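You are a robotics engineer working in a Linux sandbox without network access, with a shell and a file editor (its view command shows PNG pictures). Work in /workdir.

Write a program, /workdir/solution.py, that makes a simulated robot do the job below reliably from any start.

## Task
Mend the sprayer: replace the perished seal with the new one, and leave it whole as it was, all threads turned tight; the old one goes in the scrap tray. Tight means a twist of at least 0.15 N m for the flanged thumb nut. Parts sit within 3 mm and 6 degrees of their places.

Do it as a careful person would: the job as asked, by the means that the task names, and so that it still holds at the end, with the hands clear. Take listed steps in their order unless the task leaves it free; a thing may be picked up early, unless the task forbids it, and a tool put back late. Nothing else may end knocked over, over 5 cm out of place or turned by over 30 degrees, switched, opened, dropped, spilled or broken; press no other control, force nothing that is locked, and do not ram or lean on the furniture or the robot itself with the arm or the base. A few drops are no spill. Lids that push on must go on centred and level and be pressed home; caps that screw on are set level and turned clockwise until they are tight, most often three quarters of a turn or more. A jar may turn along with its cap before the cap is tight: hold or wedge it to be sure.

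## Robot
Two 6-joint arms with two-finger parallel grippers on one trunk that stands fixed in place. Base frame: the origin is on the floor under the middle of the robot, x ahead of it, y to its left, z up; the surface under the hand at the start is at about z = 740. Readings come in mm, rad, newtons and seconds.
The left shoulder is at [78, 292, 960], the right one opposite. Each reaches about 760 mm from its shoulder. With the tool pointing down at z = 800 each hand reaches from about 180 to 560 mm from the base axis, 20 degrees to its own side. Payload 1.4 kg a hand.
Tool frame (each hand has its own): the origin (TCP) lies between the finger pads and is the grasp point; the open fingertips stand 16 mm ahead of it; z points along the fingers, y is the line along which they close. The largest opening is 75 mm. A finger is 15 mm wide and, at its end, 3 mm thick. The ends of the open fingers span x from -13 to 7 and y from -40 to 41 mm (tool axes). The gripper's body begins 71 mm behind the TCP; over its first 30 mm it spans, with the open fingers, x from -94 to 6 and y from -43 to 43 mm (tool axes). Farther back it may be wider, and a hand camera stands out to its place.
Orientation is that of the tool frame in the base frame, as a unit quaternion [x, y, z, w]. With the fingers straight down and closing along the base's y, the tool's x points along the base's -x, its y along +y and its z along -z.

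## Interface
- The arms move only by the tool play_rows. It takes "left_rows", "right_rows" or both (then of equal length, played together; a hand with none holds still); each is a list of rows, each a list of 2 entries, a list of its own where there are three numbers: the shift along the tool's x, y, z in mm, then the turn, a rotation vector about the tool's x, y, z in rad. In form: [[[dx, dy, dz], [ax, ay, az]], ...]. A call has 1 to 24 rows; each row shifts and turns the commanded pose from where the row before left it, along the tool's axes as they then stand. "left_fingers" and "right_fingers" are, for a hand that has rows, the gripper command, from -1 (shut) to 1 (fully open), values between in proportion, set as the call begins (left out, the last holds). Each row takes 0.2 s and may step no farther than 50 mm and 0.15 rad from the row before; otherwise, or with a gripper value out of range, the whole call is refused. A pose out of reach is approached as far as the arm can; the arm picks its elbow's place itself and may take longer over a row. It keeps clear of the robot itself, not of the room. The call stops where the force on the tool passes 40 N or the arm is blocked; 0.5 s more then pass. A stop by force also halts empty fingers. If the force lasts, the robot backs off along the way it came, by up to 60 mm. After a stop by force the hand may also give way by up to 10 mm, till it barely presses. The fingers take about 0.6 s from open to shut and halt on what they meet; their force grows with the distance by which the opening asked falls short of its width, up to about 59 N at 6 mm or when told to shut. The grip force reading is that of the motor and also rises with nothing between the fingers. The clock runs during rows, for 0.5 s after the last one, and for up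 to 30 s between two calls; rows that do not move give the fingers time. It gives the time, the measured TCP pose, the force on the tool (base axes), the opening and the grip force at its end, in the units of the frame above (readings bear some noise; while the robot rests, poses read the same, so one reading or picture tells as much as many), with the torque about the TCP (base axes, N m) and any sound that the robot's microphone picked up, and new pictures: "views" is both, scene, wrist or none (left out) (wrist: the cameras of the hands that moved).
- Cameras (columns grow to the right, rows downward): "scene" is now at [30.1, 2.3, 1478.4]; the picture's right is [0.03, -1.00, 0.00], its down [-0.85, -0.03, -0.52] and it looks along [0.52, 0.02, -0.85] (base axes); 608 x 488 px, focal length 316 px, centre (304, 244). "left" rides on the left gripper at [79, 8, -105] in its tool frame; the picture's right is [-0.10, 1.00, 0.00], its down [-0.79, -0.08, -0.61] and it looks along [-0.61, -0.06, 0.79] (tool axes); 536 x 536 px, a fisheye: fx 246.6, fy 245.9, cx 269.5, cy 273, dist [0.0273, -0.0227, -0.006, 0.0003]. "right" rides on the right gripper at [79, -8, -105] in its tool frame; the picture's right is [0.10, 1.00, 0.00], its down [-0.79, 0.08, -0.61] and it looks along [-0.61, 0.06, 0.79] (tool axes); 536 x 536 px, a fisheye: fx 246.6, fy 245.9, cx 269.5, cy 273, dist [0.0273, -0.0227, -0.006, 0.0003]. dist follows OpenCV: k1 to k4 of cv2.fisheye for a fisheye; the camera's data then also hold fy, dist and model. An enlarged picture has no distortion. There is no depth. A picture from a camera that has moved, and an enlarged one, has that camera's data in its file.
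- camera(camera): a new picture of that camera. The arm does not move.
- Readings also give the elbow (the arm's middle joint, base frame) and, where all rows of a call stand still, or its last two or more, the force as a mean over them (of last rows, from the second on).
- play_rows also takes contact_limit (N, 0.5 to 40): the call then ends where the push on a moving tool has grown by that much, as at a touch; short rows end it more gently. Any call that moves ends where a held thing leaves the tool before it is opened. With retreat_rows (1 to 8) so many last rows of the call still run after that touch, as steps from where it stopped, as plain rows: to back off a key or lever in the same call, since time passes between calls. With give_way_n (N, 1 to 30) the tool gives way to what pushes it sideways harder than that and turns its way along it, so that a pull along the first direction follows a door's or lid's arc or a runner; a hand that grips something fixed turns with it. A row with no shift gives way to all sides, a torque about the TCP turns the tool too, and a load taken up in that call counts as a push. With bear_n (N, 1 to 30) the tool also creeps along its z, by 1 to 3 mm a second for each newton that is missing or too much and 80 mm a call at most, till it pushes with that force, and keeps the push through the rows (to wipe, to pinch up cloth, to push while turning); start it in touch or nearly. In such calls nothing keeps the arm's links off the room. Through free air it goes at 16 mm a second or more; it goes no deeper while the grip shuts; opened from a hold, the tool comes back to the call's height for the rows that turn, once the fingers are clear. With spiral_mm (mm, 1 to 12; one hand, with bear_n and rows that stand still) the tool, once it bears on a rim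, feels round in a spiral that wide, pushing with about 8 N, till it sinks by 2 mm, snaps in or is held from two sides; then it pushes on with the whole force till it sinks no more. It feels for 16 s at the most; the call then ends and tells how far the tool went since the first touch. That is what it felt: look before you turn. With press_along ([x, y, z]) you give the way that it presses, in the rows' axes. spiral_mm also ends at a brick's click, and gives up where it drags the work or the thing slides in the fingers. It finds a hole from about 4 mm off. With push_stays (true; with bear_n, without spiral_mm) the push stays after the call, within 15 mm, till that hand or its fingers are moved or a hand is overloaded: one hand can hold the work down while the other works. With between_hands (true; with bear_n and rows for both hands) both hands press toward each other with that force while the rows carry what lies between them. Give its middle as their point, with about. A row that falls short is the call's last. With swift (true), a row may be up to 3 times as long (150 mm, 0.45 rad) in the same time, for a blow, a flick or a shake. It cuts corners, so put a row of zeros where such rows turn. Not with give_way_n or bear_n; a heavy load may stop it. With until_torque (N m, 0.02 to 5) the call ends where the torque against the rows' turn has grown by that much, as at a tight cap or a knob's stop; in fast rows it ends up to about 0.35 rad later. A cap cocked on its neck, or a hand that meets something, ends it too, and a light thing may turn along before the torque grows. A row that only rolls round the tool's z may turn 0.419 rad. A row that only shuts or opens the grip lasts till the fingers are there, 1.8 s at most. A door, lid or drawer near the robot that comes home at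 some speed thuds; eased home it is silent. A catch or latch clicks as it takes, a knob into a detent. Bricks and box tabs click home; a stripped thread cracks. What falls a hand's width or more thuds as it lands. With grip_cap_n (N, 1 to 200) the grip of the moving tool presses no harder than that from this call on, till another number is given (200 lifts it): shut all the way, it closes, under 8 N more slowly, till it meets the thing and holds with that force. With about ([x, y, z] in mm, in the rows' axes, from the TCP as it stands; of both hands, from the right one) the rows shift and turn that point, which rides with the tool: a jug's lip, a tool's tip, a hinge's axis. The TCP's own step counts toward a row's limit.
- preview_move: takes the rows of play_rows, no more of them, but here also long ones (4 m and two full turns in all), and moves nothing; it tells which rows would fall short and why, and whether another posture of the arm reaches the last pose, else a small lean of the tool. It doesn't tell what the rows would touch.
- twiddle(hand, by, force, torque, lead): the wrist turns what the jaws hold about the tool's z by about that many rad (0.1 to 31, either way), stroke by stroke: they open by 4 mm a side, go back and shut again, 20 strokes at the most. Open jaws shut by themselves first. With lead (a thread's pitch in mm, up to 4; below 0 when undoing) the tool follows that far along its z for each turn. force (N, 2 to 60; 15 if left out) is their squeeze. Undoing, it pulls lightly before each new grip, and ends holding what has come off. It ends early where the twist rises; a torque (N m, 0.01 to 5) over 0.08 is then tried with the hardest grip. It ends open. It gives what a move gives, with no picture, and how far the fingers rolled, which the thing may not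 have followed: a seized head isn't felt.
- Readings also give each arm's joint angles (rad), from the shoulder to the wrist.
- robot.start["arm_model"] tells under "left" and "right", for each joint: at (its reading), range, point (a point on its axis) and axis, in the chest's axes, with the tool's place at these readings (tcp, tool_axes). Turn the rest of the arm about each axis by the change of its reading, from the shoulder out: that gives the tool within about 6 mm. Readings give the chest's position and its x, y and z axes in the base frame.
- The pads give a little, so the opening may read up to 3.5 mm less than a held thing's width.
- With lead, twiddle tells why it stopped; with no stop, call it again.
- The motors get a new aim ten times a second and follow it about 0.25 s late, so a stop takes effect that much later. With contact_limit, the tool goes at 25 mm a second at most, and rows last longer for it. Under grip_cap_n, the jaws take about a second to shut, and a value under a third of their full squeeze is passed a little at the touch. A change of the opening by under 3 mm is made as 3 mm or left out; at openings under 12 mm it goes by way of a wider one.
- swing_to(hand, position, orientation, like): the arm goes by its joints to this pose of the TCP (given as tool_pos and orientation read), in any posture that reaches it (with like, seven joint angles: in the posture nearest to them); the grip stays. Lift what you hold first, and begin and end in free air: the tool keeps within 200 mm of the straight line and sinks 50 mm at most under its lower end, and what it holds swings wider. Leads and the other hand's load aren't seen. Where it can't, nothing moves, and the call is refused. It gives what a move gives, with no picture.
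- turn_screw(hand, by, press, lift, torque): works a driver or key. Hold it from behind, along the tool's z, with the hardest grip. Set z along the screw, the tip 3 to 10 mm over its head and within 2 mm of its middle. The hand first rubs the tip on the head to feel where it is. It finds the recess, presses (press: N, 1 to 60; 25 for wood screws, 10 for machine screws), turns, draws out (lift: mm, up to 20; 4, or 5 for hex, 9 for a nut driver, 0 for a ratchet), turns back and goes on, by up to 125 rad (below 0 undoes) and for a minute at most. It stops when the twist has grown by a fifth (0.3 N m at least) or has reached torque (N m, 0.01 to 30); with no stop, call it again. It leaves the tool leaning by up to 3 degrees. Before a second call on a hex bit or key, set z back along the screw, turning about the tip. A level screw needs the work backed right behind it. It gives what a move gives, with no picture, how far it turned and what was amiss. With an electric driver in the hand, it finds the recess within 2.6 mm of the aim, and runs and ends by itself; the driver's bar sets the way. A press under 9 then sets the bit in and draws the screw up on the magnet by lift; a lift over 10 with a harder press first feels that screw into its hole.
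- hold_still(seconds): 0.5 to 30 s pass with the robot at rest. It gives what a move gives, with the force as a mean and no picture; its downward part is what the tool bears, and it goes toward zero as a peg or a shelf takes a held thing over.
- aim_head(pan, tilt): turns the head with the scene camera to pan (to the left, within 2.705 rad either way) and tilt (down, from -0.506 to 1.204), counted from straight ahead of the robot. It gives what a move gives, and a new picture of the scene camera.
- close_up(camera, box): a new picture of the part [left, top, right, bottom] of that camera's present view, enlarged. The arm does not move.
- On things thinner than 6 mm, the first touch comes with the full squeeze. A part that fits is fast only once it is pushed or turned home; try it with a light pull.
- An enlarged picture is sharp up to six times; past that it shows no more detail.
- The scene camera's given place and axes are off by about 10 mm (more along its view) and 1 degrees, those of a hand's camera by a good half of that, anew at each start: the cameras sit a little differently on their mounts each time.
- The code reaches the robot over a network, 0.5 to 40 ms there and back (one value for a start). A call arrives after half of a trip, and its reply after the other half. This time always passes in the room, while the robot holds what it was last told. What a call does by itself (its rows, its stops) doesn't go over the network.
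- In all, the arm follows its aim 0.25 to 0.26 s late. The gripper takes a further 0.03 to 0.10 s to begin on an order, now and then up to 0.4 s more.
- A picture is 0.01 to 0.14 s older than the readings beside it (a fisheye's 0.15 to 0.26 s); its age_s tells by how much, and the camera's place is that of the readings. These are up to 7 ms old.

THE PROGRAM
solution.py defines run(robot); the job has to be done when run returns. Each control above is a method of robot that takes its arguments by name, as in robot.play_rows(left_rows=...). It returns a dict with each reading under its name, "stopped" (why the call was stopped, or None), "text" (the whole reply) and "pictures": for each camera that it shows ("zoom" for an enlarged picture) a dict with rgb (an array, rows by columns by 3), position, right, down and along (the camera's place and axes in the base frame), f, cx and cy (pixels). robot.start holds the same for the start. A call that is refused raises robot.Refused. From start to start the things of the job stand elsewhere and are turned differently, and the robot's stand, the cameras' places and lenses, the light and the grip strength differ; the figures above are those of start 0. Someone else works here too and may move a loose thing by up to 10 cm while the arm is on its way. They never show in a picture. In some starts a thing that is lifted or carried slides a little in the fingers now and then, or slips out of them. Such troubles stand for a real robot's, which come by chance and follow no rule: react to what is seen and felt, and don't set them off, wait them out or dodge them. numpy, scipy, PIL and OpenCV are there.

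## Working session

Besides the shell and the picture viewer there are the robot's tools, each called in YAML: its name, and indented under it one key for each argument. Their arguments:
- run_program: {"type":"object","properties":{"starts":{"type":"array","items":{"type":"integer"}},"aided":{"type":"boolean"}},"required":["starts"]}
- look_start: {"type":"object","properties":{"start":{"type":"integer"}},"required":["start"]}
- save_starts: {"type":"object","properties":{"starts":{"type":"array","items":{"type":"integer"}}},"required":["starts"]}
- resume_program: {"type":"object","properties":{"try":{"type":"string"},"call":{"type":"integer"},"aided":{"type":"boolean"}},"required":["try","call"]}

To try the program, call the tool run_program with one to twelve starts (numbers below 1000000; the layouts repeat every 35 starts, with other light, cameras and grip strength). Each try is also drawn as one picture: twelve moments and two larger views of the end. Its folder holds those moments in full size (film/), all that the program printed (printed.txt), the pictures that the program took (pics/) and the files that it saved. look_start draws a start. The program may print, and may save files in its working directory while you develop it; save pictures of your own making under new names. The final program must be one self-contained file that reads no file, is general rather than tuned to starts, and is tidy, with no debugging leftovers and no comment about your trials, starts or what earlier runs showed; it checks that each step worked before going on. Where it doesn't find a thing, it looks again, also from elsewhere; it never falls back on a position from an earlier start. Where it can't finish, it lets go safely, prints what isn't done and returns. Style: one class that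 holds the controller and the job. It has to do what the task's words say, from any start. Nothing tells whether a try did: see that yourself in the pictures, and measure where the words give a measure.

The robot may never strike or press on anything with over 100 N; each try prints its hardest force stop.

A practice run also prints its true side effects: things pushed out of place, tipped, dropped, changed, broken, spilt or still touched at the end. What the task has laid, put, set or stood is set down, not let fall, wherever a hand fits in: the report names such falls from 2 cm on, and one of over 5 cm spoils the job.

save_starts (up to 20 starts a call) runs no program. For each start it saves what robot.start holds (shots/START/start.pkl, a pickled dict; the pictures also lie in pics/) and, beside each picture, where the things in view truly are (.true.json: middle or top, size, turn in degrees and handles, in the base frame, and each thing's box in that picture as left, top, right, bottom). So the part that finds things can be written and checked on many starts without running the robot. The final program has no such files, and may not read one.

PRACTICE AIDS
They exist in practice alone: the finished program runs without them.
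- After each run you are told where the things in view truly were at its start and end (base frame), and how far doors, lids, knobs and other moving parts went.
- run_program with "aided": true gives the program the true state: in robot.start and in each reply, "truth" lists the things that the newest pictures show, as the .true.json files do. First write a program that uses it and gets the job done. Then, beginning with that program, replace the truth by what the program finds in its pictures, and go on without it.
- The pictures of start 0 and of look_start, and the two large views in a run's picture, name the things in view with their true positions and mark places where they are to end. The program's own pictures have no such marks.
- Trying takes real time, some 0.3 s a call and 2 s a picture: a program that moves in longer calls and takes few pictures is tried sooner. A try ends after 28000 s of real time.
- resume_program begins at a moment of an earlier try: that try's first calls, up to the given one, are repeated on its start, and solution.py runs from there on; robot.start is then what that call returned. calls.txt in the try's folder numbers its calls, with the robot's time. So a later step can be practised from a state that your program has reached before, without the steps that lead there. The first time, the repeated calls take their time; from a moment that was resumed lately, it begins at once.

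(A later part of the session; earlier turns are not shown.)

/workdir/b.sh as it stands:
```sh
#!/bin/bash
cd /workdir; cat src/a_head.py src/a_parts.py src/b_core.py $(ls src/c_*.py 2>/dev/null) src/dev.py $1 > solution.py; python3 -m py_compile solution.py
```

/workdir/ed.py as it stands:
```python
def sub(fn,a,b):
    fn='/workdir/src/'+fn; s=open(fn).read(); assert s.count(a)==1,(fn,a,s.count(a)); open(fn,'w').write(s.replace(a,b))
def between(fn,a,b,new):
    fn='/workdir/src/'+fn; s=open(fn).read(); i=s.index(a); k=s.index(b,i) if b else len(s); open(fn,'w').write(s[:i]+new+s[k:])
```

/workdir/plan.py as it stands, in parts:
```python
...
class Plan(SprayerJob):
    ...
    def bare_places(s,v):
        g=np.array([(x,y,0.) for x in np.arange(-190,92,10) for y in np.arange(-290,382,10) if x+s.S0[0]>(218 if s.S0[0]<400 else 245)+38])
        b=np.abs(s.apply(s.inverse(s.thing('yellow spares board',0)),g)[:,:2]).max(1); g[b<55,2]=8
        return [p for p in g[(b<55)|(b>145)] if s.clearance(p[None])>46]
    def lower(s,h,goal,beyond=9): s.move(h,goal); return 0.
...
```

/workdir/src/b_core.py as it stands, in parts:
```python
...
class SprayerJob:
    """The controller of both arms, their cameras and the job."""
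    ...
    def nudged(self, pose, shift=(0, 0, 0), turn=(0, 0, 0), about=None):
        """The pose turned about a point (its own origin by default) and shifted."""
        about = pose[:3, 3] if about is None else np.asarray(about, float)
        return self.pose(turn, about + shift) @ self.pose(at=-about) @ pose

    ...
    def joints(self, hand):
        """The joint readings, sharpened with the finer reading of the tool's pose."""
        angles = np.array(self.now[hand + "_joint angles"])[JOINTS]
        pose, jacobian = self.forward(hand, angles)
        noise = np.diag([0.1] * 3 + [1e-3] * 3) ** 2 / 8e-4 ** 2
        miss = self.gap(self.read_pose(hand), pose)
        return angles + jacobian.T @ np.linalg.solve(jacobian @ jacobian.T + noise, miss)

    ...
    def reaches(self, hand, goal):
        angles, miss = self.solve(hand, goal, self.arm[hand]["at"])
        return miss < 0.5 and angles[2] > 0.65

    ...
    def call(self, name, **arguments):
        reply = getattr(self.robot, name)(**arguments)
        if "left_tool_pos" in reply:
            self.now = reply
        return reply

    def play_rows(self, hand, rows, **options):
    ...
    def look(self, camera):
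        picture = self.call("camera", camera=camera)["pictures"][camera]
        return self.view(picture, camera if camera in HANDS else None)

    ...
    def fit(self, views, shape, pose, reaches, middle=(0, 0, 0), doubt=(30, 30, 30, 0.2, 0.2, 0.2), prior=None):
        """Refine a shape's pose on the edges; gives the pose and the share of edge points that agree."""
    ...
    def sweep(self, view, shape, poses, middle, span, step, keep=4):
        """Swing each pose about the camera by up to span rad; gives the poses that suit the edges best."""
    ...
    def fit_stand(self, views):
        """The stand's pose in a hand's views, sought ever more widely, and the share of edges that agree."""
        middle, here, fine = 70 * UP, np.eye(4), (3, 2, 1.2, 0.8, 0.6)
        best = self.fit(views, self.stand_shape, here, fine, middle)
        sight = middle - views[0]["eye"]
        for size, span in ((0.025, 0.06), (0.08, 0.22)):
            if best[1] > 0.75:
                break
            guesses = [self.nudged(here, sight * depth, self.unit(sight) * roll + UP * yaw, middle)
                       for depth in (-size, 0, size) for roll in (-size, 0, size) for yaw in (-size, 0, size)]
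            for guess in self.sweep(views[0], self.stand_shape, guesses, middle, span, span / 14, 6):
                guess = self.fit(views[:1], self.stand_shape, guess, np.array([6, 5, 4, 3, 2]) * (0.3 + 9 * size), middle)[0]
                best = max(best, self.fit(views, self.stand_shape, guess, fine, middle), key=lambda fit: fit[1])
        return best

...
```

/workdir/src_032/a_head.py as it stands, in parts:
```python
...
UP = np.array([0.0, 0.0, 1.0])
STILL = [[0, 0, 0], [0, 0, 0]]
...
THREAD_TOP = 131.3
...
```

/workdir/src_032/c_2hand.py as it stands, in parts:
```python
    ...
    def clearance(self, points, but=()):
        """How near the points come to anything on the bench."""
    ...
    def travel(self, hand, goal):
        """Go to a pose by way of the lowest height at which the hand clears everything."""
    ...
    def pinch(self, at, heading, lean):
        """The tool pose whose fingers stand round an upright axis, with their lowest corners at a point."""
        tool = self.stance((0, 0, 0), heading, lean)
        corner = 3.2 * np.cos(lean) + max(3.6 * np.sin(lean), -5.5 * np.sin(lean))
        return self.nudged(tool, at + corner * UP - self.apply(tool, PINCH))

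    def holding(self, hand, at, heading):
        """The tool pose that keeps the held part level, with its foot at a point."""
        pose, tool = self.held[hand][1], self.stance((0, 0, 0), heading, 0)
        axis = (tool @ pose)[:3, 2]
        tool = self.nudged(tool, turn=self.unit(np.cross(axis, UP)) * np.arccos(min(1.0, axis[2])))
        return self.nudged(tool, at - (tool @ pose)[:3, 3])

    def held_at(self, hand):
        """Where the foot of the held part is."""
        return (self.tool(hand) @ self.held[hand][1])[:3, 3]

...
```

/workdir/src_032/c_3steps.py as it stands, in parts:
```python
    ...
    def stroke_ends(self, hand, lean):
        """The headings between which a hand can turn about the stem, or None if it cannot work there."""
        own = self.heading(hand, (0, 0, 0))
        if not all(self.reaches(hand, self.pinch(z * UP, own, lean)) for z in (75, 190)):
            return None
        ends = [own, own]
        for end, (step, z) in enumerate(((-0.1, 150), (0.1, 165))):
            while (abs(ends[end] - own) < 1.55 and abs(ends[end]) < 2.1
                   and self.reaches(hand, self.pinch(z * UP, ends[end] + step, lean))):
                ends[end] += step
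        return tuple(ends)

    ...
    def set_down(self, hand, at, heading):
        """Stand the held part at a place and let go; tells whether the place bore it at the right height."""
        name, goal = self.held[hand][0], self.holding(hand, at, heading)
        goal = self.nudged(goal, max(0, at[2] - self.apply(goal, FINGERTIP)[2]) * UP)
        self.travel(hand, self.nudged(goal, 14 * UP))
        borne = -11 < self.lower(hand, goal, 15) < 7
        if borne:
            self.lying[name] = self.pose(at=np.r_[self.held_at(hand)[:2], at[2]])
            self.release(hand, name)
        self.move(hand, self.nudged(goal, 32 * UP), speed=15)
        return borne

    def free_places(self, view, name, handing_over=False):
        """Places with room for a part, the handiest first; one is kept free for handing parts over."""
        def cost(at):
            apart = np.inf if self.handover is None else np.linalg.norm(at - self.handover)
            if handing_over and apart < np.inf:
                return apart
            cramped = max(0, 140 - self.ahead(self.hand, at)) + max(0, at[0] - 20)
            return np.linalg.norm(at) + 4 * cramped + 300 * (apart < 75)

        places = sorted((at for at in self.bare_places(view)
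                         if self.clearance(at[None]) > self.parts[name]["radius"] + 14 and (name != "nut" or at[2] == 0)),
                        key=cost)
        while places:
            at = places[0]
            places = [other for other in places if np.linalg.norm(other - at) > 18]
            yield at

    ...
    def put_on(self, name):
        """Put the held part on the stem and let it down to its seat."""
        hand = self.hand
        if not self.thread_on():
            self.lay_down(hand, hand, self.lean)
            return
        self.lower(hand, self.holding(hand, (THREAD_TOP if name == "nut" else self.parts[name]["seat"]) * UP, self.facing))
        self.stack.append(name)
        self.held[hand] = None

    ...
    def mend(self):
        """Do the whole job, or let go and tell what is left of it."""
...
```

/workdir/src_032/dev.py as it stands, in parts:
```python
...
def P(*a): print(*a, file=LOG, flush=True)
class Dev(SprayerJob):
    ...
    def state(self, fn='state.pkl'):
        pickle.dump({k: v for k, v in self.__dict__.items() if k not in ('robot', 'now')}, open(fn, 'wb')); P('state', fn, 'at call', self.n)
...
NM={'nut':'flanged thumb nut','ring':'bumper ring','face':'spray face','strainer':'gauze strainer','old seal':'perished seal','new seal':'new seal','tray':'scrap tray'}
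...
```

```bash
cd /workdir && sed 's/  */ /g; s/array(//g' runs/033_start112/dbg.txt | cut -c1-220
```

```text
state st0430_mount_part.pkl at call 430
choose right 0.36 [-0.92 1.98] 0.58 stem [468.15 -58.12 740. ]
 435 miss [-0.49 -3.05 -0.61 3.64 6.63 -5.29] dq [ -4.2 -13.8 28.8 -15.3 -6.7 3.7] lag [-2. -9. 23. -4. -5. -8.] ik 0.0 F [0.6, -0.7, -0.1] 
 [437] fit ring q0.93 ([-163.08, 208.26, 1.54]), [-0.02, -0.37])) guess [-166.93 210.52 7.44] true [-161.0, 207.0, 0.0] tilt 0 yaw -60.0
 settle 1.5 play [[-8.0, -21.0, -21.0, 5.0, -5.0, -10.0], [1.0, -1.0, 3.0, 23.0, 6.0, 2.0]]
 438 miss [-3.06 -4.87 -3.89 -2.99 7.83 1.34] dq [ -0.9 -13.8 41.9 -22. -6.1 -0.1] lag [ -9. -14. 45. -17. -11. -10.] ik 0.0 F [0.0, 0.2, 0.8] 
 439 miss [-0.98 -1.49 2.64 -1.69 0.08 0.7 ] dq [ 0.6 -10.9 9.8 2.6 0.6 -0.3] lag [ -4. -32. 20. -1. -6. -4.] ik 0.0 F [0.7, 1.7, -0.6] 
 settle 1.0 play [[-8.0, -25.0, -21.0, -2.0, -7.0, -10.0], [1.0, -6.0, 15.0, 23.0, 6.0, 2.0]]
 440 miss [ -1.16 -3.01 -3.1 -12.93 7.42 -0.44] dq [-0.9 5.9 -1.2 10.2 -0.9 -0.1] lag [-4. -0. 13. 8. -0. -5.] ik 0.0 F [-0.5, -1.1, 0.4] 
 441 miss [-1.27 -2.46 -3.87 1.16 -1.6 0.47] dq [ 0.3 -7.5 31.5 -25.8 0.8 -0.5] lag [ -4. -11. 23. -3. -1. -5.] ik 0.0 F [-1.1, -2.3, -1.0] 
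 442 miss [-0.38 -1.27 -0.13 0.78 -1.14 0.18] dq [-0.3 -6.8 14.3 -8.6 0.5 -0.6] lag [ -4. -32. 31. -7. 2. -6.] ik 0.0 F [0.4, 0.5, 0.1] 
 443 miss [-0.4 -1.23 0. 0.57 -1.02 0.23] dq [-0.2 -6.7 13.4 -7.6 0.5 -0.6] lag [ -4. -35. 36. -9. 1. -6.] ik 0.0 F [0.3, 2.1, -0.7] 
[444 t657.8] fingers 0 25 r [-164.24 205.79 20.66] lag [ -4. -30. 24. 1. 1. -5.] F [1.4, 1.0, 0.2] T [0.0, 0.01, -0.02] w 31.7 23.0
 445 miss [-1.28 -4.15 -2.63 -8.29 5.38 -1.66] dq [-1.7 -5.6 20. -4.5 -1. 0.3] lag [ -5. -37. 4. 11. -1. -4.] ik 0.0 F [-2.0, -2.4, -1.4] 
 [447] fit ring q0.92 ([-162.26, 210.39, 29.08]), [-0.31, -0.04])) guess [-162.2 211.71 26.36] true [-161.0, 211.0, 26.0] tilt 1 yaw -60.0
[430-447 t659.6] take_lying right ring 0.36 -> True
[430-447 t659.6] fetch ring right 0.36 -> None
 449 miss [ 0.11 -0.73 -5.09 -5.04 12.55 -1.12] dq [-2.4 14.1 -5.3 4.5 -2.9 -0.2] lag [-11. 1. -13. 18. -6. -11.] ik 0.0 F [-1.3, -1.2, -1.4] 
 [451] fit ring q0.91 ([ -0.33, 0.92, 165.57]), [-0.68, -0.24])) guess [ 0.1 0.82 166.11] true [-1.0, 3.0, 166.0] tilt 1 yaw -91.0
 [451] stand r True n1 q0.82 [-1.67 2.1 1.21 0.01 0.04 0.04] trim [-1.29 1. -0.15]
 settle 1.0 play [[-9.0, -32.0, -10.0, -5.0, -8.0, -11.0], [0.0, -3.0, 28.0, 15.0, 6.0, 2.0]]
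 452 miss [ 3.41 1.86 3.88 4.08 -6.13 -0.57] dq [ -0.6 6.3 -24.7 11.1 -0.1 -0. ] lag [-10. 4. 3. 6. -8. -11.] ik 0.0 F [-0.8, -0.9, 2.3] 
 453 miss [-0.05 -1.27 0.55 -1.68 0.92 -0.46] dq [-1.9 -1.9 0.6 3. 0.3 -1.7] lag [-7. -2. -9. 18. -1. -6.] ik 0.0 F [1.1, 1.1, 1.0] 
 454 miss [ 1.74 0.67 2.07 2.89 -6.21 1.28] dq [-0.5 -0.5 -6.3 0. 0.3 -2. ] lag [ -8. -24. 1. 14. 0. -9.] ik 0.0 F [3.1, 1.3, 0.3] 
 455 miss [-0.1 -0.34 0.91 -0.91 0.89 1.3 ] dq [-0.5 -0.6 -2.9 4.8 -0.4 -1.7] lag [ -6. -19. -14. 13. -1. -10.] ik 0.0 F [2.3, 1.7, 0.9] 
 [457] fit ring q0.92 ([ -0.09, 0.39, 128.55]), [ 0.05, -0.31])) guess [ 0.12 0.36 128.09] true [1.0, 1.0, 126.0] tilt 1 yaw -91.0
 [457] stand r True n1 q0.80 [-0.39 -0.51 -1.3 -0.04 0.03 0.03] trim [-1.32 0.49 -1.27]
 settle 0.5 play [[-10.0, -32.0, -12.0, 1.0, -8.0, -12.0], [-0.0, -1.0, 18.0, 17.0, 6.0, 1.0]]
 458 miss [0.58 0.92 0.32 5.8 2.23 3.06] dq [-1.4 2.6 -5.5 1.5 -7.3 -2. ] lag [ -5. 0. -17. 16. -1. -8.] ik 0.0 F [-0.5, -1.0, 0.8] 
 459 miss [-1.57 -1.04 -3.24 -4.35 5.83 0.24] dq [ 0.1 1.4 9.3 -3.5 0.4 -0.3] lag [-7. -4. -5. 9. -7. -9.] ik 0.0 F [-3.1, -0.6, -0.8] 
 460 miss [ 1.64 1.14 4.41 1. -2.9 0.5 ] dq [ 0.4 2.1 -20.8 15.7 0.7 -0.4] lag [-5. -8. -2. 17. -1. -7.] ik 0.0 F [1.0, 0.9, 0.1] 
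 461 miss [ 1.82 0.87 3.28 1.48 -4.09 0.31] dq [ -0.2 1.8 -15.5 9.4 0.7 -0.9] lag [ -5. -5. -26. 27. -0. -7.] ik 0.0 F [-1.4, -0.1, -0.2] 
 462 miss [ 0.52 -0.05 0.9 -0.81 0.13 0.03] dq [-0.5 1.6 -6.4 5.3 0.4 -0.7] lag [ -6. -6. -23. 26. -1. -8.] ik 0.0 F [-1.8, -1.2, -0.6] 
 463 miss [ 0.52 -0.05 0.9 -0.81 0.13 0.03] dq [-0.5 1.6 -6.4 5.3 0.4 -0.7] lag [ -7. -6. -25. 28. -1. -8.] ik 0.0 F [-1.8, -0.6, -0.7] 
 464 miss [-0.38 -0. -0.8 -1.56 1.68 1.46] dq [ 0.5 1.4 0.4 0.4 0. -1. ] lag [ -6. -6. -21. 26. -1. -9.] ik 0.0 F [-2.0, -1.3, -0.2] 
 465 miss [-0. -0.38 -0.39 -1.59 1.68 0.05] dq [-0.5 1.7 -1.6 2.2 0.2 -0.7] lag [-5. -6. -5. 19. -2. -9.] ik 0.0 F [-0.3, 0.6, -0.3] 
 466 miss [ 1.03 0.71 1.99 -0.35 -1.03 1.24] dq [ 0.3 2.7 -12.5 9.1 0.5 -1.2] lag [-6. 6. -2. 16. -1. -9.] ik 0.0 F [-0.2, -0.6, 0.5] False
[447-466 t681.1] thread_on -> True
 467 miss [ 0.73 0.32 -2.29 -0.43 -1.08 1.04] dq [ 0. 4.7 1.5 -6.9 0.5 -1.3] lag [ -5. 8. -4. -0. -1. -10.] ik 0.0 F [-0.5, -1.0, 0.4] False
 468 miss [ 1.04 -0.02 -4.8 -0.01 -0.96 -0.32] dq [ -1.1 7.3 7.3 -15.4 0.2 -0.9] lag [ -7. 11. 17. -9. -1. -10.] ik 0.0 F [1.1, 0.8, 7.3] False
 469 miss [ 0.73 -0.43 -2.7 0.62 -4.88 -0.51] dq [ -0.8 -0.4 12.3 -16.3 1.9 -1.1] lag [-8. -6. -9. 9. 1. -9.] ik 0.0 F [0.6, -0.6, 0.3] False
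[466-469 t684.0] lower right . -> -0.2
[447-469 t684.0] put_on ring -> None
 471 miss [-1.25 -0.46 -5.7 -4.75 9.53 1.02] dq [ 0.1 7.7 8.1 -5.2 -1.5 -0.4] lag [ -8. -23. -14. 21. -7. -10.] ik 0.0 F [-1.0, -0.3, -0.1] 
 [473] fit ring q0.92 ([ 1.08, 1.07, 113.39]), [0.09, 0.03])) guess [ 0. 0. 114.] true [2.0, 0.0, 114.0] tilt 0 yaw -91.0
 [473] stand r True n25 q0.84 [-1.27 -0.84 0.23 -0.01 -0.07 -0.03] trim [-2.34 -0.11 -0.92]
[469-473 t686.5] sight_on_stem ring -> [0.3, 0.1, 113.6]
[469-473 t686.5] seated ring -> True
[430-473 t686.5] mount_part ring -> True
state state.pkl at call 473
```

```bash
cd /workdir && python3 - <<'E'
from ed import *
sub('c_3steps.py','''        self.travel(hand, self.nudged(goal, 14 * UP))
        borne = -11 < self.lower(hand, goal, 15) < 7
''','''        self.travel(hand, self.nudged(goal, 18 * UP))
        borne = -11 < self.lower(hand, goal, 15) < 13
''')
sub('c_3steps.py','''        for end, (step, z) in enumerate(((-0.1, 150), (0.1, 165))):
            while (abs(ends[end] - own) < 1.55 and abs(ends[end]) < 2.1
                   and self.reaches(hand, self.pinch(z * UP, ends[end] + step, lean))):''','''        for end, step in enumerate((-0.1, 0.1)):
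            while (abs(ends[end] - own) < 1.55 and abs(ends[end]) < 2.1
                   and self.reaches(hand, self.pinch(165 * UP, ends[end] + step, lean))):''')
sub('c_3steps.py','''        places = sorted((at for at in self.bare_places(view)
                         if self.clearance(at[None]) > self.parts[name]["radius"] + 14 and (name != "nut" or at[2] == 0)),
                        key=cost)
''','''        places = [at for at in self.bare_places(view) if self.clearance(at[None]) > self.parts[name]["radius"] + 14]
        places = sorted((at for at in places if name != "nut" or at[2] == 0), key=cost)
''')
sub('c_3steps.py','''        self.lower(hand, self.holding(hand, (THREAD_TOP if name == "nut" else self.parts[name]["seat"]) * UP, self.facing))
''','''        z = THREAD_TOP if name == "nut" else self.parts[name]["seat"]
        self.lower(hand, self.holding(hand, z * UP, self.facing))
''')
sub('b_core.py','''            for guess in self.sweep(views[0], self.stand_shape, guesses, middle, span, span / 14, 6):
                guess = self.fit(views[:1], self.stand_shape, guess, np.array([6, 5, 4, 3, 2]) * (0.3 + 9 * size), middle)[0]
''','''            coarse = np.array([6, 5, 4, 3, 2]) * (0.3 + 9 * size)
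            for guess in self.sweep(views[0], self.stand_shape, guesses, middle, span, span / 14, 6):
                guess = self.fit(views[:1], self.stand_shape, guess, coarse, middle)[0]
''')
E
cat > e22.py <<'E'
def _pr(self,hand,rows,**o):
    if self.held[hand] and len(rows)>7 and self.drops<3 and any(f.name=='travel' for f in traceback.extract_stack()) and not any(f.name=='let_go' for f in traceback.extract_stack()) and self.rng.random()<0.3:
        self.drops+=1; k=int(self.rng.integers(1,min(len(rows)-3,23))); name=self.held[hand][0]
        self.state(f'st{self.n:04d}_drop.pkl')
        self.call('play_rows',**{hand+'_rows':rows[:k]}); P('FORCED DROP',name,'at',self.held_at(hand),'call',self.n)
        self.call('play_rows',**{hand+'_rows':rows[k:k+3],hand+'_fingers':min(1,(self.parts[name]['grip'][1]+10)/37.5-1)})
        self.call('play_rows',**{hand+'_rows':[STILL]*4,hand+'_fingers':-1}); self.aim[hand]=self.joints(hand)
        raise Dropped
    return SprayerJob.play_rows(self,hand,rows,**o)
Dev.play_rows=_pr
def run(robot):
    j=Dev(robot); P('wall',time.strftime('%X')); j.drops=0
    j.rng=np.random.default_rng(int(robot.start['pictures']['scene']['rgb'].sum()))
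    try:
        j.mend()
    except Exception:
        P(traceback.format_exc()); print('EXC',traceback.format_exc()[-300:])
    j.look('scene')
    for name in NM: P('END',name,j.tr(name))
    j.state(); P('wall',time.strftime('%X'),'cpu',time.process_time())
E
./b.sh e22.py && timeout 500 python3 plan.py 1 2 5 7 8 10 32 | cut -c1-330
```

```text
2 [515.  61.] l 0.45 ho [-110.  -20.    0.] prev 53 clear (11, '[-109.  -22.   19.]') 6s vl0.45 nut:l[-110, 60, 0] vl0.45 rin:l[-100, -100, 0] vl0.45 fac:l[-180, 10, 0] vl0.45 str:l[-60, -170, 0] vl0.45 old:l[-110, -20, 0] old:r[18, -295, 4] new^l0.45 str^l0.45 fac^l0.45 rin^l0.45 nut^l0.45 
5 [465. -39.] r 0.27 ho [-110.    0.    0.] prev 47 clear (7, '[-110.  -82.   61.]') 7s vr0.27 nut:r[-110, -80, 0] vr0.27 rin:r[-110, 80, 0] vr0.27 fac:r[-120, -150, 0] vr0.27 str:r[50, -170, 0] vr0.27 old:r[-53, -264, 4] new^l0.45 str^r0.27 fac^r0.27 rin^r0.27 nut^r0.27 
7 [465. -39.] r 0.27 ho [-110.    0.    0.] prev 47 clear (3, '[-110.  -82.   61.]') 7s vr0.27 nut:r[-110, -80, 0] vr0.27 rin:r[-110, 80, 0] vr0.27 fac:r[-70, -140, 0] vr0.27 str:r[0, -180, 0] vr0.27 old:r[9, -319, 4] new^l0.45 str^r0.27 fac^r0.27 rin^r0.27 nut^r0.27 
8 [415. -39.] r 0.18 ho [-110.    0.    0.] prev 47 clear (6, '[ -41. -171.   52.]') 8s miss 7 [264.27  65.63 280.64] vr0.18 nut:r[-110, -80, 0] vr0.18 rin:r[-110, 80, 0] vr0.18 fac:r[-40, -170, 0] vr0.18 str:r[-110, -150, 0] vr0.18 old:r[-32, -316, 4] new^l0.45 str^r0.18 fac^r0.18 rin^r0.18 nut^r0.18 
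10 [515. 111.] l 0.36 ho [-110.  -40.    0.] prev 53 clear (1, '[-111.   44.   61.]') 6s vl0.36 nut:l[-110, 40, 0] vl0.36 rin:l[-100, 110, 0] vl0.36 fac:l[-130, -120, 0] vl0.36 str:l[-180, 0, 0] vl0.36 old:l[-110, -40, 0] old:r[-60, -235, 4] new^l0.36 str^l0.36 fac^l0.36 rin^l0.36 nut^l0.36 
32 [465. 161.] l 0.18 ho [-130.  -40.    0.] prev 53 clear (9, '[-111.   39.   96.]') 7s vl0.18 nut:l[-110, 40, 0] vl0.18 rin:l[-100, -110, 0] vl0.18 fac:l[-100, 110, 0] vl0.18 str:l[-40, -170, 0] vl0.18 old:l[-130, -40, 0] old:r[-29, -314, 4] new^l0.18 str^l0.18 fac^l0.18 rin^l0.18 nut^l0.18 
```

run_program:
  starts: [117,118,119,120,121,122,123,124,125,126,145,148]
  aided: true

```text
start 117: the program ran to its end; ended at 1045 s after 645 calls; force stops 0; side effects: none; picture: runs/034_start117/film.png
truly, at the start (base frame, mm): new seal middle [402.0, 313.0, 753.0], turned 33.0 degrees; gauze strainer middle [415.0, 61.0, 838.0], turned -90.0 degrees; spray face middle [415.0, 61.0, 854.0], turned -90.0 degrees; bumper ring middle [415.0, 61.0, 859.0], turned -90.0 degrees; flanged thumb nut middle [415.0, 61.0, 874.0], turned -90.0 degrees; perished seal middle [415.0, 61.0, 827.0], turned -90.0 degrees; scrap tray top [399.0, -181.0, 744.0], turned 75.0 degrees; spray valve stand middle [415.0, 40.0, 809.0], turned -90.0 degrees; yellow spares board middle [381.0, 286.0, 744.0], turned -83.0 degrees; scrap tray middle [399.0, -181.0, 755.0], turned -105.0 degrees
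truly, at the end (base frame, mm): new seal middle [415.0, 61.0, 827.0], turned -3.0 degrees; gauze strainer middle [415.0, 61.0, 838.0], turned -81.0 degrees; spray face middle [416.0, 61.0, 854.0], turned -80.0 degrees; bumper ring middle [416.0, 61.0, 859.0], turned -73.0 degrees; flanged thumb nut middle [415.0, 61.0, 874.0], turned -86.0 degrees; perished seal middle [397.0, -185.0, 749.0], turned -116.0 degrees; scrap tray top [401.0, -181.0, 744.0], turned 75.0 degrees; yellow spares board middle [382.0, 286.0, 744.0], turned -83.0 degrees; wash jet middle [502.0, 550.0, 763.0], turned 90.0 degrees; green water glass middle [452.0, -634.0, 784.0], turned 90.0 degrees; scrap tray middle [401.0, -181.0, 755.0], turned -105.0 degrees; drive jet middle [502.0, 610.0, 763.0], turned 90.0 degrees; wash jet middle [564.0, 550.0, 763.0], turned 90.0 degrees; red coffee beaker middle [550.0, -634.0, 782.0], turned 90.0 degrees; red coffee beaker middle [452.0, -714.0, 782.0], turned 90.0 degrees; drive jet middle [564.0, 610.0, 763.0], turned 90.0 degrees
The sprayer is mended and the old seal lies in the scrap tray.

start 118: the program ran to its end; ended at 1105 s after 705 calls; force stops 0; side effects: none; picture: runs/034_start118/film.png
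truly, at the start (base frame, mm): new seal middle [546.0, 371.0, 753.0], turned -16.0 degrees; gauze strainer middle [515.0, 111.0, 838.0], turned -90.0 degrees; spray face middle [515.0, 111.0, 854.0], turned -90.0 degrees; bumper ring middle [515.0, 111.0, 859.0], turned -90.0 degrees; flanged thumb nut middle [515.0, 111.0, 874.0], turned -90.0 degrees; perished seal middle [515.0, 111.0, 827.0], turned -90.0 degrees; scrap tray top [564.0, -202.0, 744.0], turned 104.0 degrees; scrap tray middle [564.0, -202.0, 755.0], turned -76.0 degrees; green water glass middle [552.0, -584.0, 784.0], turned 90.0 degrees; spray valve stand middle [515.0, 90.0, 809.0], turned -90.0 degrees; red coffee beaker middle [650.0, -584.0, 782.0], turned 90.0 degrees; red coffee beaker middle [552.0, -664.0, 782.0], turned 90.0 degrees; yellow spares board middle [504.0, 366.0, 744.0], turned -110.0 degrees
truly, at the end (base frame, mm): new seal middle [515.0, 111.0, 827.0], turned -48.0 degrees; gauze strainer middle [515.0, 111.0, 838.0], turned -89.0 degrees; spray face middle [516.0, 111.0, 854.0], turned -106.0 degrees; bumper ring middle [516.0, 112.0, 859.0], turned -80.0 degrees; flanged thumb nut middle [515.0, 111.0, 874.0], turned -72.0 degrees; perished seal middle [564.0, -203.0, 749.0], turned 77.0 degrees; scrap tray top [564.0, -202.0, 744.0], turned 104.0 degrees; yellow spares board middle [504.0, 366.0, 744.0], turned -110.0 degrees; green water glass middle [552.0, -584.0, 784.0], turned 90.0 degrees; red coffee beaker middle [552.0, -664.0, 782.0], turned 90.0 degrees; scrap tray middle [564.0, -202.0, 755.0], turned -76.0 degrees; wash jet middle [602.0, 600.0, 763.0], turned 90.0 degrees; red coffee beaker middle [650.0, -584.0, 782.0], turned 90.0 degrees
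The sprayer is mended and the old seal lies in the scrap tray.

start 119: the program ran to its end; ended at 809 s after 641 calls; force stops 0; side effects: none; picture: runs/034_start119/film.png
truly, at the start (base frame, mm): new seal middle [362.0, 316.0, 753.0], turned -51.0 degrees; gauze strainer middle [365.0, 111.0, 838.0], turned -90.0 degrees; spray face middle [365.0, 111.0, 854.0], turned -90.0 degrees; bumper ring middle [365.0, 111.0, 859.0], turned -90.0 degrees; flanged thumb nut middle [365.0, 111.0, 874.0], turned -90.0 degrees; perished seal middle [365.0, 111.0, 827.0], turned -90.0 degrees; scrap tray top [370.0, -119.0, 744.0], turned 98.0 degrees; scrap tray middle [370.0, -119.0, 755.0], turned -82.0 degrees; spray valve stand middle [365.0, 90.0, 809.0], turned -90.0 degrees; green water glass middle [402.0, -584.0, 784.0], turned 90.0 degrees; yellow spares board middle [364.0, 380.0, 744.0], turned -93.0 degrees; red coffee beaker middle [500.0, -584.0, 782.0], turned 90.0 degrees; amber water glass middle [598.0, -584.0, 781.0], turned 90.0 degrees; red coffee beaker middle [402.0, -664.0, 782.0], turned 90.0 degrees; white drip tray middle [500.0, -664.0, 746.0], turned -90.0 degrees; leaflet middle [659.0, 42.0, 873.0], turned -81.0 degrees
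truly, at the end (base frame, mm): new seal middle [366.0, 111.0, 827.0], turned -77.0 degrees; gauze strainer middle [366.0, 111.0, 838.0], turned -88.0 degrees; spray face middle [365.0, 111.0, 854.0], turned -95.0 degrees; bumper ring middle [357.0, 165.0, 760.0], turned -113.0 degrees; flanged thumb nut middle [264.0, 13.0, 750.0], turned 165.0 degrees; perished seal middle [372.0, -120.0, 749.0], turned -111.0 degrees; scrap tray top [371.0, -119.0, 744.0], turned 98.0 degrees; yellow spares board middle [364.0, 380.0, 744.0], turned -93.0 degrees; green water glass middle [402.0, -584.0, 784.0], turned 90.0 degrees; red coffee beaker middle [402.0, -664.0, 782.0], turned 90.0 degrees; red coffee beaker middle [500.0, -584.0, 782.0], turned 90.0 degrees; drive jet middle [452.0, 660.0, 763.0], turned 90.0 degrees; wash jet middle [514.0, 600.0, 763.0], turned 90.0 degrees; scrap tray middle [371.0, -119.0, 755.0], turned -82.0 degrees; drive jet middle [514.0, 660.0, 763.0], turned 90.0 degrees; spray valve stand middle [366.0, 90.0, 809.0], turned -90.0 degrees
Stopped: the ring could not be picked up. Not done: fit the ring, fit the nut.

start 120: the program ran to its end; ended at 867 s after 580 calls; force stops 0; side effects: none; picture: runs/034_start120/film.png
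truly, at the start (base frame, mm): new seal middle [459.0, 305.0, 753.0], turned 62.0 degrees; gauze strainer middle [465.0, 111.0, 838.0], turned -90.0 degrees; bumper ring middle [465.0, 111.0, 859.0], turned -90.0 degrees; flanged thumb nut middle [465.0, 111.0, 874.0], turned -90.0 degrees; scrap tray top [439.0, -148.0, 744.0], turned 98.0 degrees; scrap tray middle [439.0, -148.0, 755.0], turned -82.0 degrees; spray valve stand middle [465.0, 90.0, 809.0], turned -90.0 degrees; yellow spares board middle [491.0, 368.0, 744.0], turned -76.0 degrees
truly, at the end (base frame, mm): new seal middle [464.0, 111.0, 827.0], turned 36.0 degrees; gauze strainer middle [465.0, 111.0, 838.0], turned 147.0 degrees; spray face middle [465.0, 112.0, 854.0], turned -95.0 degrees; bumper ring middle [465.0, 112.0, 859.0], turned -162.0 degrees; flanged thumb nut middle [465.0, 111.0, 874.0], turned -144.0 degrees; perished seal middle [440.0, -150.0, 749.0], turned 153.0 degrees; scrap tray top [439.0, -148.0, 744.0], turned 98.0 degrees; yellow spares board middle [491.0, 368.0, 744.0], turned -76.0 degrees; green water glass middle [502.0, -584.0, 784.0], turned 90.0 degrees; scrap tray middle [439.0, -148.0, 755.0], turned -82.0 degrees; red coffee beaker middle [502.0, -664.0, 782.0], turned 90.0 degrees; wash jet middle [552.0, 600.0, 763.0], turned 90.0 degrees; red coffee beaker middle [600.0, -584.0, 782.0], turned 90.0 degrees; spray valve stand middle [465.0, 90.0, 809.0], turned -90.0 degrees; drive jet middle [552.0, 660.0, 763.0], turned 90.0 degrees; wash jet middle [614.0, 600.0, 763.0], turned 90.0 degrees
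The sprayer is mended and the old seal lies in the scrap tray.

start 121: the program ran to its end; ended at 955 s after 647 calls; force stops 0; side effects: none; picture: runs/034_start121/film.png
truly, at the start (base frame, mm): new seal middle [334.0, 257.0, 753.0], turned 48.0 degrees; gauze strainer middle [365.0, 11.0, 838.0], turned -90.0 degrees; spray face middle [365.0, 11.0, 854.0], turned -90.0 degrees; bumper ring middle [365.0, 11.0, 859.0], turned -90.0 degrees; flanged thumb nut middle [365.0, 11.0, 874.0], turned -90.0 degrees; perished seal middle [365.0, 11.0, 827.0], turned -90.0 degrees; scrap tray top [407.0, -281.0, 744.0], turned 104.0 degrees; yellow spares board middle [333.0, 229.0, 744.0], turned -98.0 degrees; spray valve stand middle [365.0, -10.0, 809.0], turned -90.0 degrees; scrap tray middle [407.0, -281.0, 755.0], turned -76.0 degrees; leaflet middle [669.0, 19.0, 873.0], turned -94.0 degrees
truly, at the end (base frame, mm): new seal middle [365.0, 11.0, 827.0], turned 40.0 degrees; gauze strainer middle [365.0, 11.0, 838.0], turned -89.0 degrees; spray face middle [365.0, 12.0, 854.0], turned -89.0 degrees; bumper ring middle [365.0, 12.0, 859.0], turned -94.0 degrees; flanged thumb nut middle [365.0, 11.0, 874.0], turned 76.0 degrees; perished seal middle [404.0, -283.0, 749.0], turned -134.0 degrees; scrap tray top [407.0, -281.0, 744.0], turned 104.0 degrees; scrap tray middle [407.0, -281.0, 755.0], turned -76.0 degrees; wash jet middle [452.0, 500.0, 763.0], turned 90.0 degrees; yellow spares board middle [333.0, 229.0, 744.0], turned -98.0 degrees; drive jet middle [452.0, 560.0, 763.0], turned 90.0 degrees; wash jet middle [514.0, 500.0, 763.0], turned 90.0 degrees; drive jet middle [514.0, 560.0, 763.0], turned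 90.0 degrees; green water glass middle [402.0, -684.0, 784.0], turned 90.0 degrees; blue jet board middle [545.0, 530.0, 749.0], turned -90.0 degrees; wash jet middle [576.0, 500.0, 763.0], turned 90.0 degrees
The sprayer is mended and the old seal lies in the scrap tray.

start 122: the program ran to its end; ended at 436 s after 264 calls; force stops 0; side effects: none; picture: runs/034_start122/film.png
truly, at the start (base frame, mm): new seal middle [383.0, 392.0, 753.0], turned -19.0 degrees; gauze strainer middle [415.0, 161.0, 838.0], turned -90.0 degrees; spray face middle [415.0, 161.0, 854.0], turned -90.0 degrees; bumper ring middle [415.0, 161.0, 859.0], turned -90.0 degrees; flanged thumb nut middle [415.0, 161.0, 874.0], turned -90.0 degrees; perished seal middle [415.0, 161.0, 827.0], turned -90.0 degrees; scrap tray top [427.0, -124.0, 744.0], turned 121.0 degrees; scrap tray middle [427.0, -124.0, 755.0], turned -59.0 degrees; green water glass middle [452.0, -534.0, 784.0], turned 90.0 degrees; red coffee beaker middle [550.0, -534.0, 782.0], turned 90.0 degrees; spray valve stand middle [415.0, 140.0, 809.0], turned -90.0 degrees; red coffee beaker middle [452.0, -614.0, 782.0], turned 90.0 degrees; yellow spares board middle [410.0, 408.0, 744.0], turned -125.0 degrees; amber water glass middle [648.0, -534.0, 781.0], turned 90.0 degrees; white drip tray middle [550.0, -614.0, 746.0], turned -90.0 degrees
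truly, at the end (base frame, mm): new seal middle [383.0, 392.0, 753.0], turned -19.0 degrees; gauze strainer middle [415.0, 161.0, 838.0], turned -90.0 degrees; spray face middle [415.0, 162.0, 854.0], turned -90.0 degrees; bumper ring middle [310.0, -85.0, 768.0], turned -33.0 degrees; flanged thumb nut middle [313.0, 74.0, 750.0], turned -20.0 degrees; perished seal middle [415.0, 161.0, 827.0], turned -90.0 degrees; scrap tray top [428.0, -124.0, 744.0], turned 121.0 degrees; yellow spares board middle [410.0, 408.0, 744.0], turned -125.0 degrees; green water glass middle [452.0, -534.0, 784.0], turned 90.0 degrees; red coffee beaker middle [452.0, -614.0, 782.0], turned 90.0 degrees; red coffee beaker middle [550.0, -534.0, 782.0], turned 90.0 degrees; spray valve stand middle [415.0, 140.0, 809.0], turned -90.0 degrees; wash jet middle [502.0, 650.0, 763.0], turned 90.0 degrees; scrap tray middle [428.0, -124.0, 755.0], turned -59.0 degrees; white drip tray middle [550.0, -614.0, 746.0], turned -90.0 degrees; amber water glass middle [648.0, -534.0, 781.0], turned 90.0 degrees
Stopped: the ring was not found. Not done: take the ring off, take the face off, take the strainer off, take the old seal off, fit the new seal, fit the strainer, fit the face, fit the ring, fit the nut.

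start 123: the program ran to its end; ended at 450 s after 251 calls; force stops 0; side effects: none; picture: runs/034_start123/film.png
truly, at the start (base frame, mm): new seal middle [308.0, 279.0, 753.0], turned 21.0 degrees; gauze strainer middle [365.0, 61.0, 838.0], turned -90.0 degrees; spray face middle [365.0, 61.0, 854.0], turned -90.0 degrees; bumper ring middle [365.0, 61.0, 859.0], turned -90.0 degrees; flanged thumb nut middle [365.0, 61.0, 874.0], turned -90.0 degrees; perished seal middle [365.0, 61.0, 827.0], turned -90.0 degrees; scrap tray top [382.0, -224.0, 744.0], turned 62.0 degrees; spray valve stand middle [365.0, 40.0, 809.0], turned -90.0 degrees; yellow spares board middle [315.0, 321.0, 744.0], turned -93.0 degrees; scrap tray middle [382.0, -224.0, 755.0], turned -118.0 degrees; leaflet middle [666.0, 22.0, 873.0], turned -82.0 degrees
truly, at the end (base frame, mm): new seal middle [308.0, 279.0, 753.0], turned 21.0 degrees; gauze strainer middle [365.0, 61.0, 838.0], turned -90.0 degrees; spray face middle [365.0, 61.0, 854.0], turned -90.0 degrees; bumper ring middle [365.0, 61.0, 859.0], turned -90.0 degrees; flanged thumb nut middle [354.0, 67.0, 884.0], turned -82.0 degrees; perished seal middle [365.0, 61.0, 827.0], turned -90.0 degrees; scrap tray top [382.0, -224.0, 744.0], turned 62.0 degrees; yellow spares board middle [315.0, 321.0, 744.0], turned -93.0 degrees; wash jet middle [452.0, 550.0, 763.0], turned 90.0 degrees; scrap tray middle [382.0, -224.0, 755.0], turned -118.0 degrees; green water glass middle [402.0, -634.0, 784.0], turned 90.0 degrees; drive jet middle [452.0, 610.0, 763.0], turned 90.0 degrees; wash jet middle [514.0, 550.0, 763.0], turned 90.0 degrees; red coffee beaker middle [500.0, -634.0, 782.0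], turned 90.0 degrees; drive jet middle [514.0, 610.0, 763.0], turned 90.0 degrees; red coffee beaker middle [402.0, -714.0, 782.0], turned 90.0 degrees
Stopped: the nut was not found. Not done: take the nut off, take the ring off, take the face off, take the strainer off, take the old seal off, fit the new seal, fit the strainer, fit the face, fit the ring, fit the nut.

start 124: the program ran to its end; ended at 1233 s after 826 calls; force stops 0; side effects: none; picture: runs/034_start124/film.png
truly, at the start (base frame, mm): new seal middle [412.0, 255.0, 753.0], turned 176.0 degrees; gauze strainer middle [415.0, 11.0, 838.0], turned -90.0 degrees; spray face middle [415.0, 11.0, 854.0], turned -90.0 degrees; bumper ring middle [415.0, 11.0, 859.0], turned -90.0 degrees; flanged thumb nut middle [415.0, 11.0, 874.0], turned -90.0 degrees; perished seal middle [415.0, 11.0, 827.0], turned -90.0 degrees; scrap tray top [409.0, -286.0, 744.0], turned 129.0 degrees; yellow spares board middle [348.0, 241.0, 744.0], turned -102.0 degrees; spray valve stand middle [415.0, -10.0, 809.0], turned -90.0 degrees; scrap tray middle [409.0, -286.0, 755.0], turned -51.0 degrees; leaflet middle [655.0, -68.0, 873.0], turned -94.0 degrees
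truly, at the end (base frame, mm): new seal middle [415.0, 11.0, 827.0], turned 150.0 degrees; gauze strainer middle [415.0, 11.0, 838.0], turned -55.0 degrees; spray face middle [415.0, 12.0, 854.0], turned -26.0 degrees; bumper ring middle [415.0, 12.0, 859.0], turned -95.0 degrees; flanged thumb nut middle [415.0, 11.0, 874.0], turned -74.0 degrees; perished seal middle [409.0, -286.0, 749.0], turned -131.0 degrees; scrap tray top [409.0, -286.0, 744.0], turned 129.0 degrees; scrap tray middle [409.0, -286.0, 755.0], turned -51.0 degrees; yellow spares board middle [348.0, 241.0, 744.0], turned -102.0 degrees; wash jet middle [502.0, 500.0, 763.0], turned 90.0 degrees; drive jet middle [502.0, 560.0, 763.0], turned 90.0 degrees; green water glass middle [452.0, -684.0, 784.0], turned 90.0 degrees; wash jet middle [564.0, 500.0, 763.0], turned 90.0 degrees; drive jet middle [564.0, 560.0, 763.0], turned 90.0 degrees; blue jet board middle [595.0, 530.0, 749.0], turned -90.0 degrees; red coffee beaker middle [550.0, -684.0, 782.0], turned 90.0 degrees
The sprayer is mended and the old seal lies in the scrap tray.

start 125: the program ran to its end; ended at 1021 s after 648 calls; force stops 0; side effects: none; picture: runs/034_start125/film.png
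truly, at the start (base frame, mm): new seal middle [402.0, 301.0, 753.0], turned -174.0 degrees; gauze strainer middle [465.0, 61.0, 838.0], turned -90.0 degrees; spray face middle [465.0, 61.0, 854.0], turned -90.0 degrees; bumper ring middle [465.0, 61.0, 859.0], turned -90.0 degrees; flanged thumb nut middle [465.0, 61.0, 874.0], turned -90.0 degrees; perished seal middle [465.0, 61.0, 827.0], turned -90.0 degrees; scrap tray top [415.0, -247.0, 744.0], turned 56.0 degrees; spray valve stand middle [465.0, 40.0, 809.0], turned -90.0 degrees; yellow spares board middle [435.0, 334.0, 744.0], turned -111.0 degrees; scrap tray middle [415.0, -247.0, 755.0], turned -124.0 degrees
truly, at the end (base frame, mm): new seal middle [465.0, 61.0, 827.0], turned 154.0 degrees; gauze strainer middle [465.0, 61.0, 838.0], turned -89.0 degrees; spray face middle [465.0, 62.0, 854.0], turned -80.0 degrees; bumper ring middle [466.0, 61.0, 859.0], turned -113.0 degrees; flanged thumb nut middle [465.0, 61.0, 874.0], turned -38.0 degrees; perished seal middle [418.0, -257.0, 749.0], turned 149.0 degrees; scrap tray top [415.0, -247.0, 744.0], turned 56.0 degrees; yellow spares board middle [435.0, 334.0, 744.0], turned -111.0 degrees; scrap tray middle [415.0, -247.0, 755.0], turned -124.0 degrees; green water glass middle [502.0, -634.0, 784.0], turned 90.0 degrees; wash jet middle [552.0, 550.0, 763.0], turned 90.0 degrees; drive jet middle [552.0, 610.0, 763.0], turned 90.0 degrees; red coffee beaker middle [502.0, -714.0, 782.0], turned 90.0 degrees; red coffee beaker middle [600.0, -634.0, 782.0], turned 90.0 degrees; wash jet middle [614.0, 550.0, 763.0], turned 90.0 degrees
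The sprayer is mended and the old seal lies in the scrap tray.

start 126: the program ran to its end; ended at 1066 s after 698 calls; force stops 0; side effects: none; picture: runs/034_start126/film.png
truly, at the start (base frame, mm): new seal middle [471.0, 315.0, 753.0], turned -175.0 degrees; gauze strainer middle [515.0, 61.0, 838.0], turned -90.0 degrees; spray face middle [515.0, 61.0, 854.0], turned -90.0 degrees; bumper ring middle [515.0, 61.0, 859.0], turned -90.0 degrees; flanged thumb nut middle [515.0, 61.0, 874.0], turned -90.0 degrees; perished seal middle [515.0, 61.0, 827.0], turned -90.0 degrees; scrap tray top [490.0, -218.0, 744.0], turned 90.0 degrees; yellow spares board middle [462.0, 321.0, 744.0], turned -94.0 degrees; spray valve stand middle [515.0, 40.0, 809.0], turned -90.0 degrees; scrap tray middle [490.0, -218.0, 755.0], turned -90.0 degrees
truly, at the end (base frame, mm): 
The sprayer is mended and the old seal lies in the scrap tray.

start 145: the program ran to its end; ended at 949 s after 570 calls; force stops 0; side effects: sh old was dropped, not set down; picture: runs/034_start145/film.png
truly, at the start (base frame, mm): new seal middle [440.0, 220.0, 753.0], turned 159.0 degrees; gauze strainer middle [465.0, -39.0, 838.0], turned -90.0 degrees; spray face middle [465.0, -39.0, 854.0], turned -90.0 degrees; bumper ring middle [465.0, -39.0, 859.0], turned -90.0 degrees; flanged thumb nut middle [465.0, -39.0, 874.0], turned -90.0 degrees; perished seal middle [465.0, -39.0, 827.0], turned -90.0 degrees; scrap tray top [412.0, -303.0, 744.0], turned 62.0 degrees; yellow spares board middle [395.0, 222.0, 744.0], turned -108.0 degrees; spray valve stand middle [465.0, -60.0, 809.0], turned -90.0 degrees; scrap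 tray middle [412.0, -303.0, 755.0], turned -118.0 degrees
truly, at the end (base frame, mm): new seal middle [465.0, -39.0, 827.0], turned 130.0 degrees; gauze strainer middle [465.0, -39.0, 838.0], turned -73.0 degrees; spray face middle [465.0, -39.0, 854.0], turned -91.0 degrees; bumper ring middle [466.0, -38.0, 859.0], turned -85.0 degrees; flanged thumb nut middle [465.0, -39.0, 874.0], turned -168.0 degrees; perished seal middle [411.0, -308.0, 749.0], turned -125.0 degrees; scrap tray top [412.0, -303.0, 744.0], turned 62.0 degrees; scrap tray middle [412.0, -303.0, 755.0], turned -118.0 degrees; yellow spares board middle [395.0, 222.0, 744.0], turned -108.0 degrees; wash jet middle [552.0, 450.0, 763.0], turned 90.0 degrees; drive jet middle [552.0, 510.0, 763.0], turned 90.0 degrees; wash jet middle [614.0, 450.0, 763.0], turned 90.0 degrees; drive jet middle [614.0, 510.0, 763.0], turned 90.0 degrees; green water glass middle [502.0, -734.0, 784.0], turned 90.0 degrees; blue jet board middle [645.0, 480.0, 749.0], turned -90.0 degrees
The sprayer is mended and the old seal lies in the scrap tray.

start 148: the program ran to its end; ended at 1127 s after 656 calls; force stops 0; side effects: none; picture: runs/034_start148/film.png
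truly, at the start (base frame, mm): new seal middle [443.0, 201.0, 753.0], turned -48.0 degrees; gauze strainer middle [415.0, -39.0, 838.0], turned -90.0 degrees; spray face middle [415.0, -39.0, 854.0], turned -90.0 degrees; bumper ring middle [415.0, -39.0, 859.0], turned -90.0 degrees; flanged thumb nut middle [415.0, -39.0, 874.0], turned -90.0 degrees; perished seal middle [415.0, -39.0, 827.0], turned -90.0 degrees; scrap tray top [383.0, -355.0, 744.0], turned 71.0 degrees; spray valve stand middle [415.0, -60.0, 809.0], turned -90.0 degrees; scrap tray middle [383.0, -355.0, 755.0], turned -109.0 degrees; yellow spares board middle [417.0, 219.0, 744.0], turned -108.0 degrees
truly, at the end (base frame, mm): new seal middle [415.0, -39.0, 827.0], turned -81.0 degrees; gauze strainer middle [415.0, -39.0, 838.0], turned -90.0 degrees; spray face middle [415.0, -39.0, 854.0], turned -50.0 degrees; bumper ring middle [414.0, -39.0, 859.0], turned -81.0 degrees; flanged thumb nut middle [415.0, -39.0, 874.0], turned -95.0 degrees; perished seal middle [381.0, -357.0, 749.0], turned -136.0 degrees; scrap tray top [383.0, -355.0, 744.0], turned 71.0 degrees; scrap tray middle [383.0, -355.0, 755.0], turned -109.0 degrees; wash jet middle [502.0, 450.0, 763.0], turned 90.0 degrees; drive jet middle [502.0, 510.0, 763.0], turned 90.0 degrees; yellow spares board middle [417.0, 219.0, 744.0], turned -108.0 degrees; wash jet middle [564.0, 450.0, 763.0], turned 90.0 degrees; drive jet middle [564.0, 510.0, 763.0], turned 90.0 degrees; green water glass middle [452.0, -734.0, 784.0], turned 90.0 degrees; blue jet board middle [595.0, 480.0, 749.0], turned -90.0 degrees; wash jet middle [626.0, 450.0, 763.0], turned 90.0 degrees
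The sprayer is mended and the old seal lies in the scrap tray.
```

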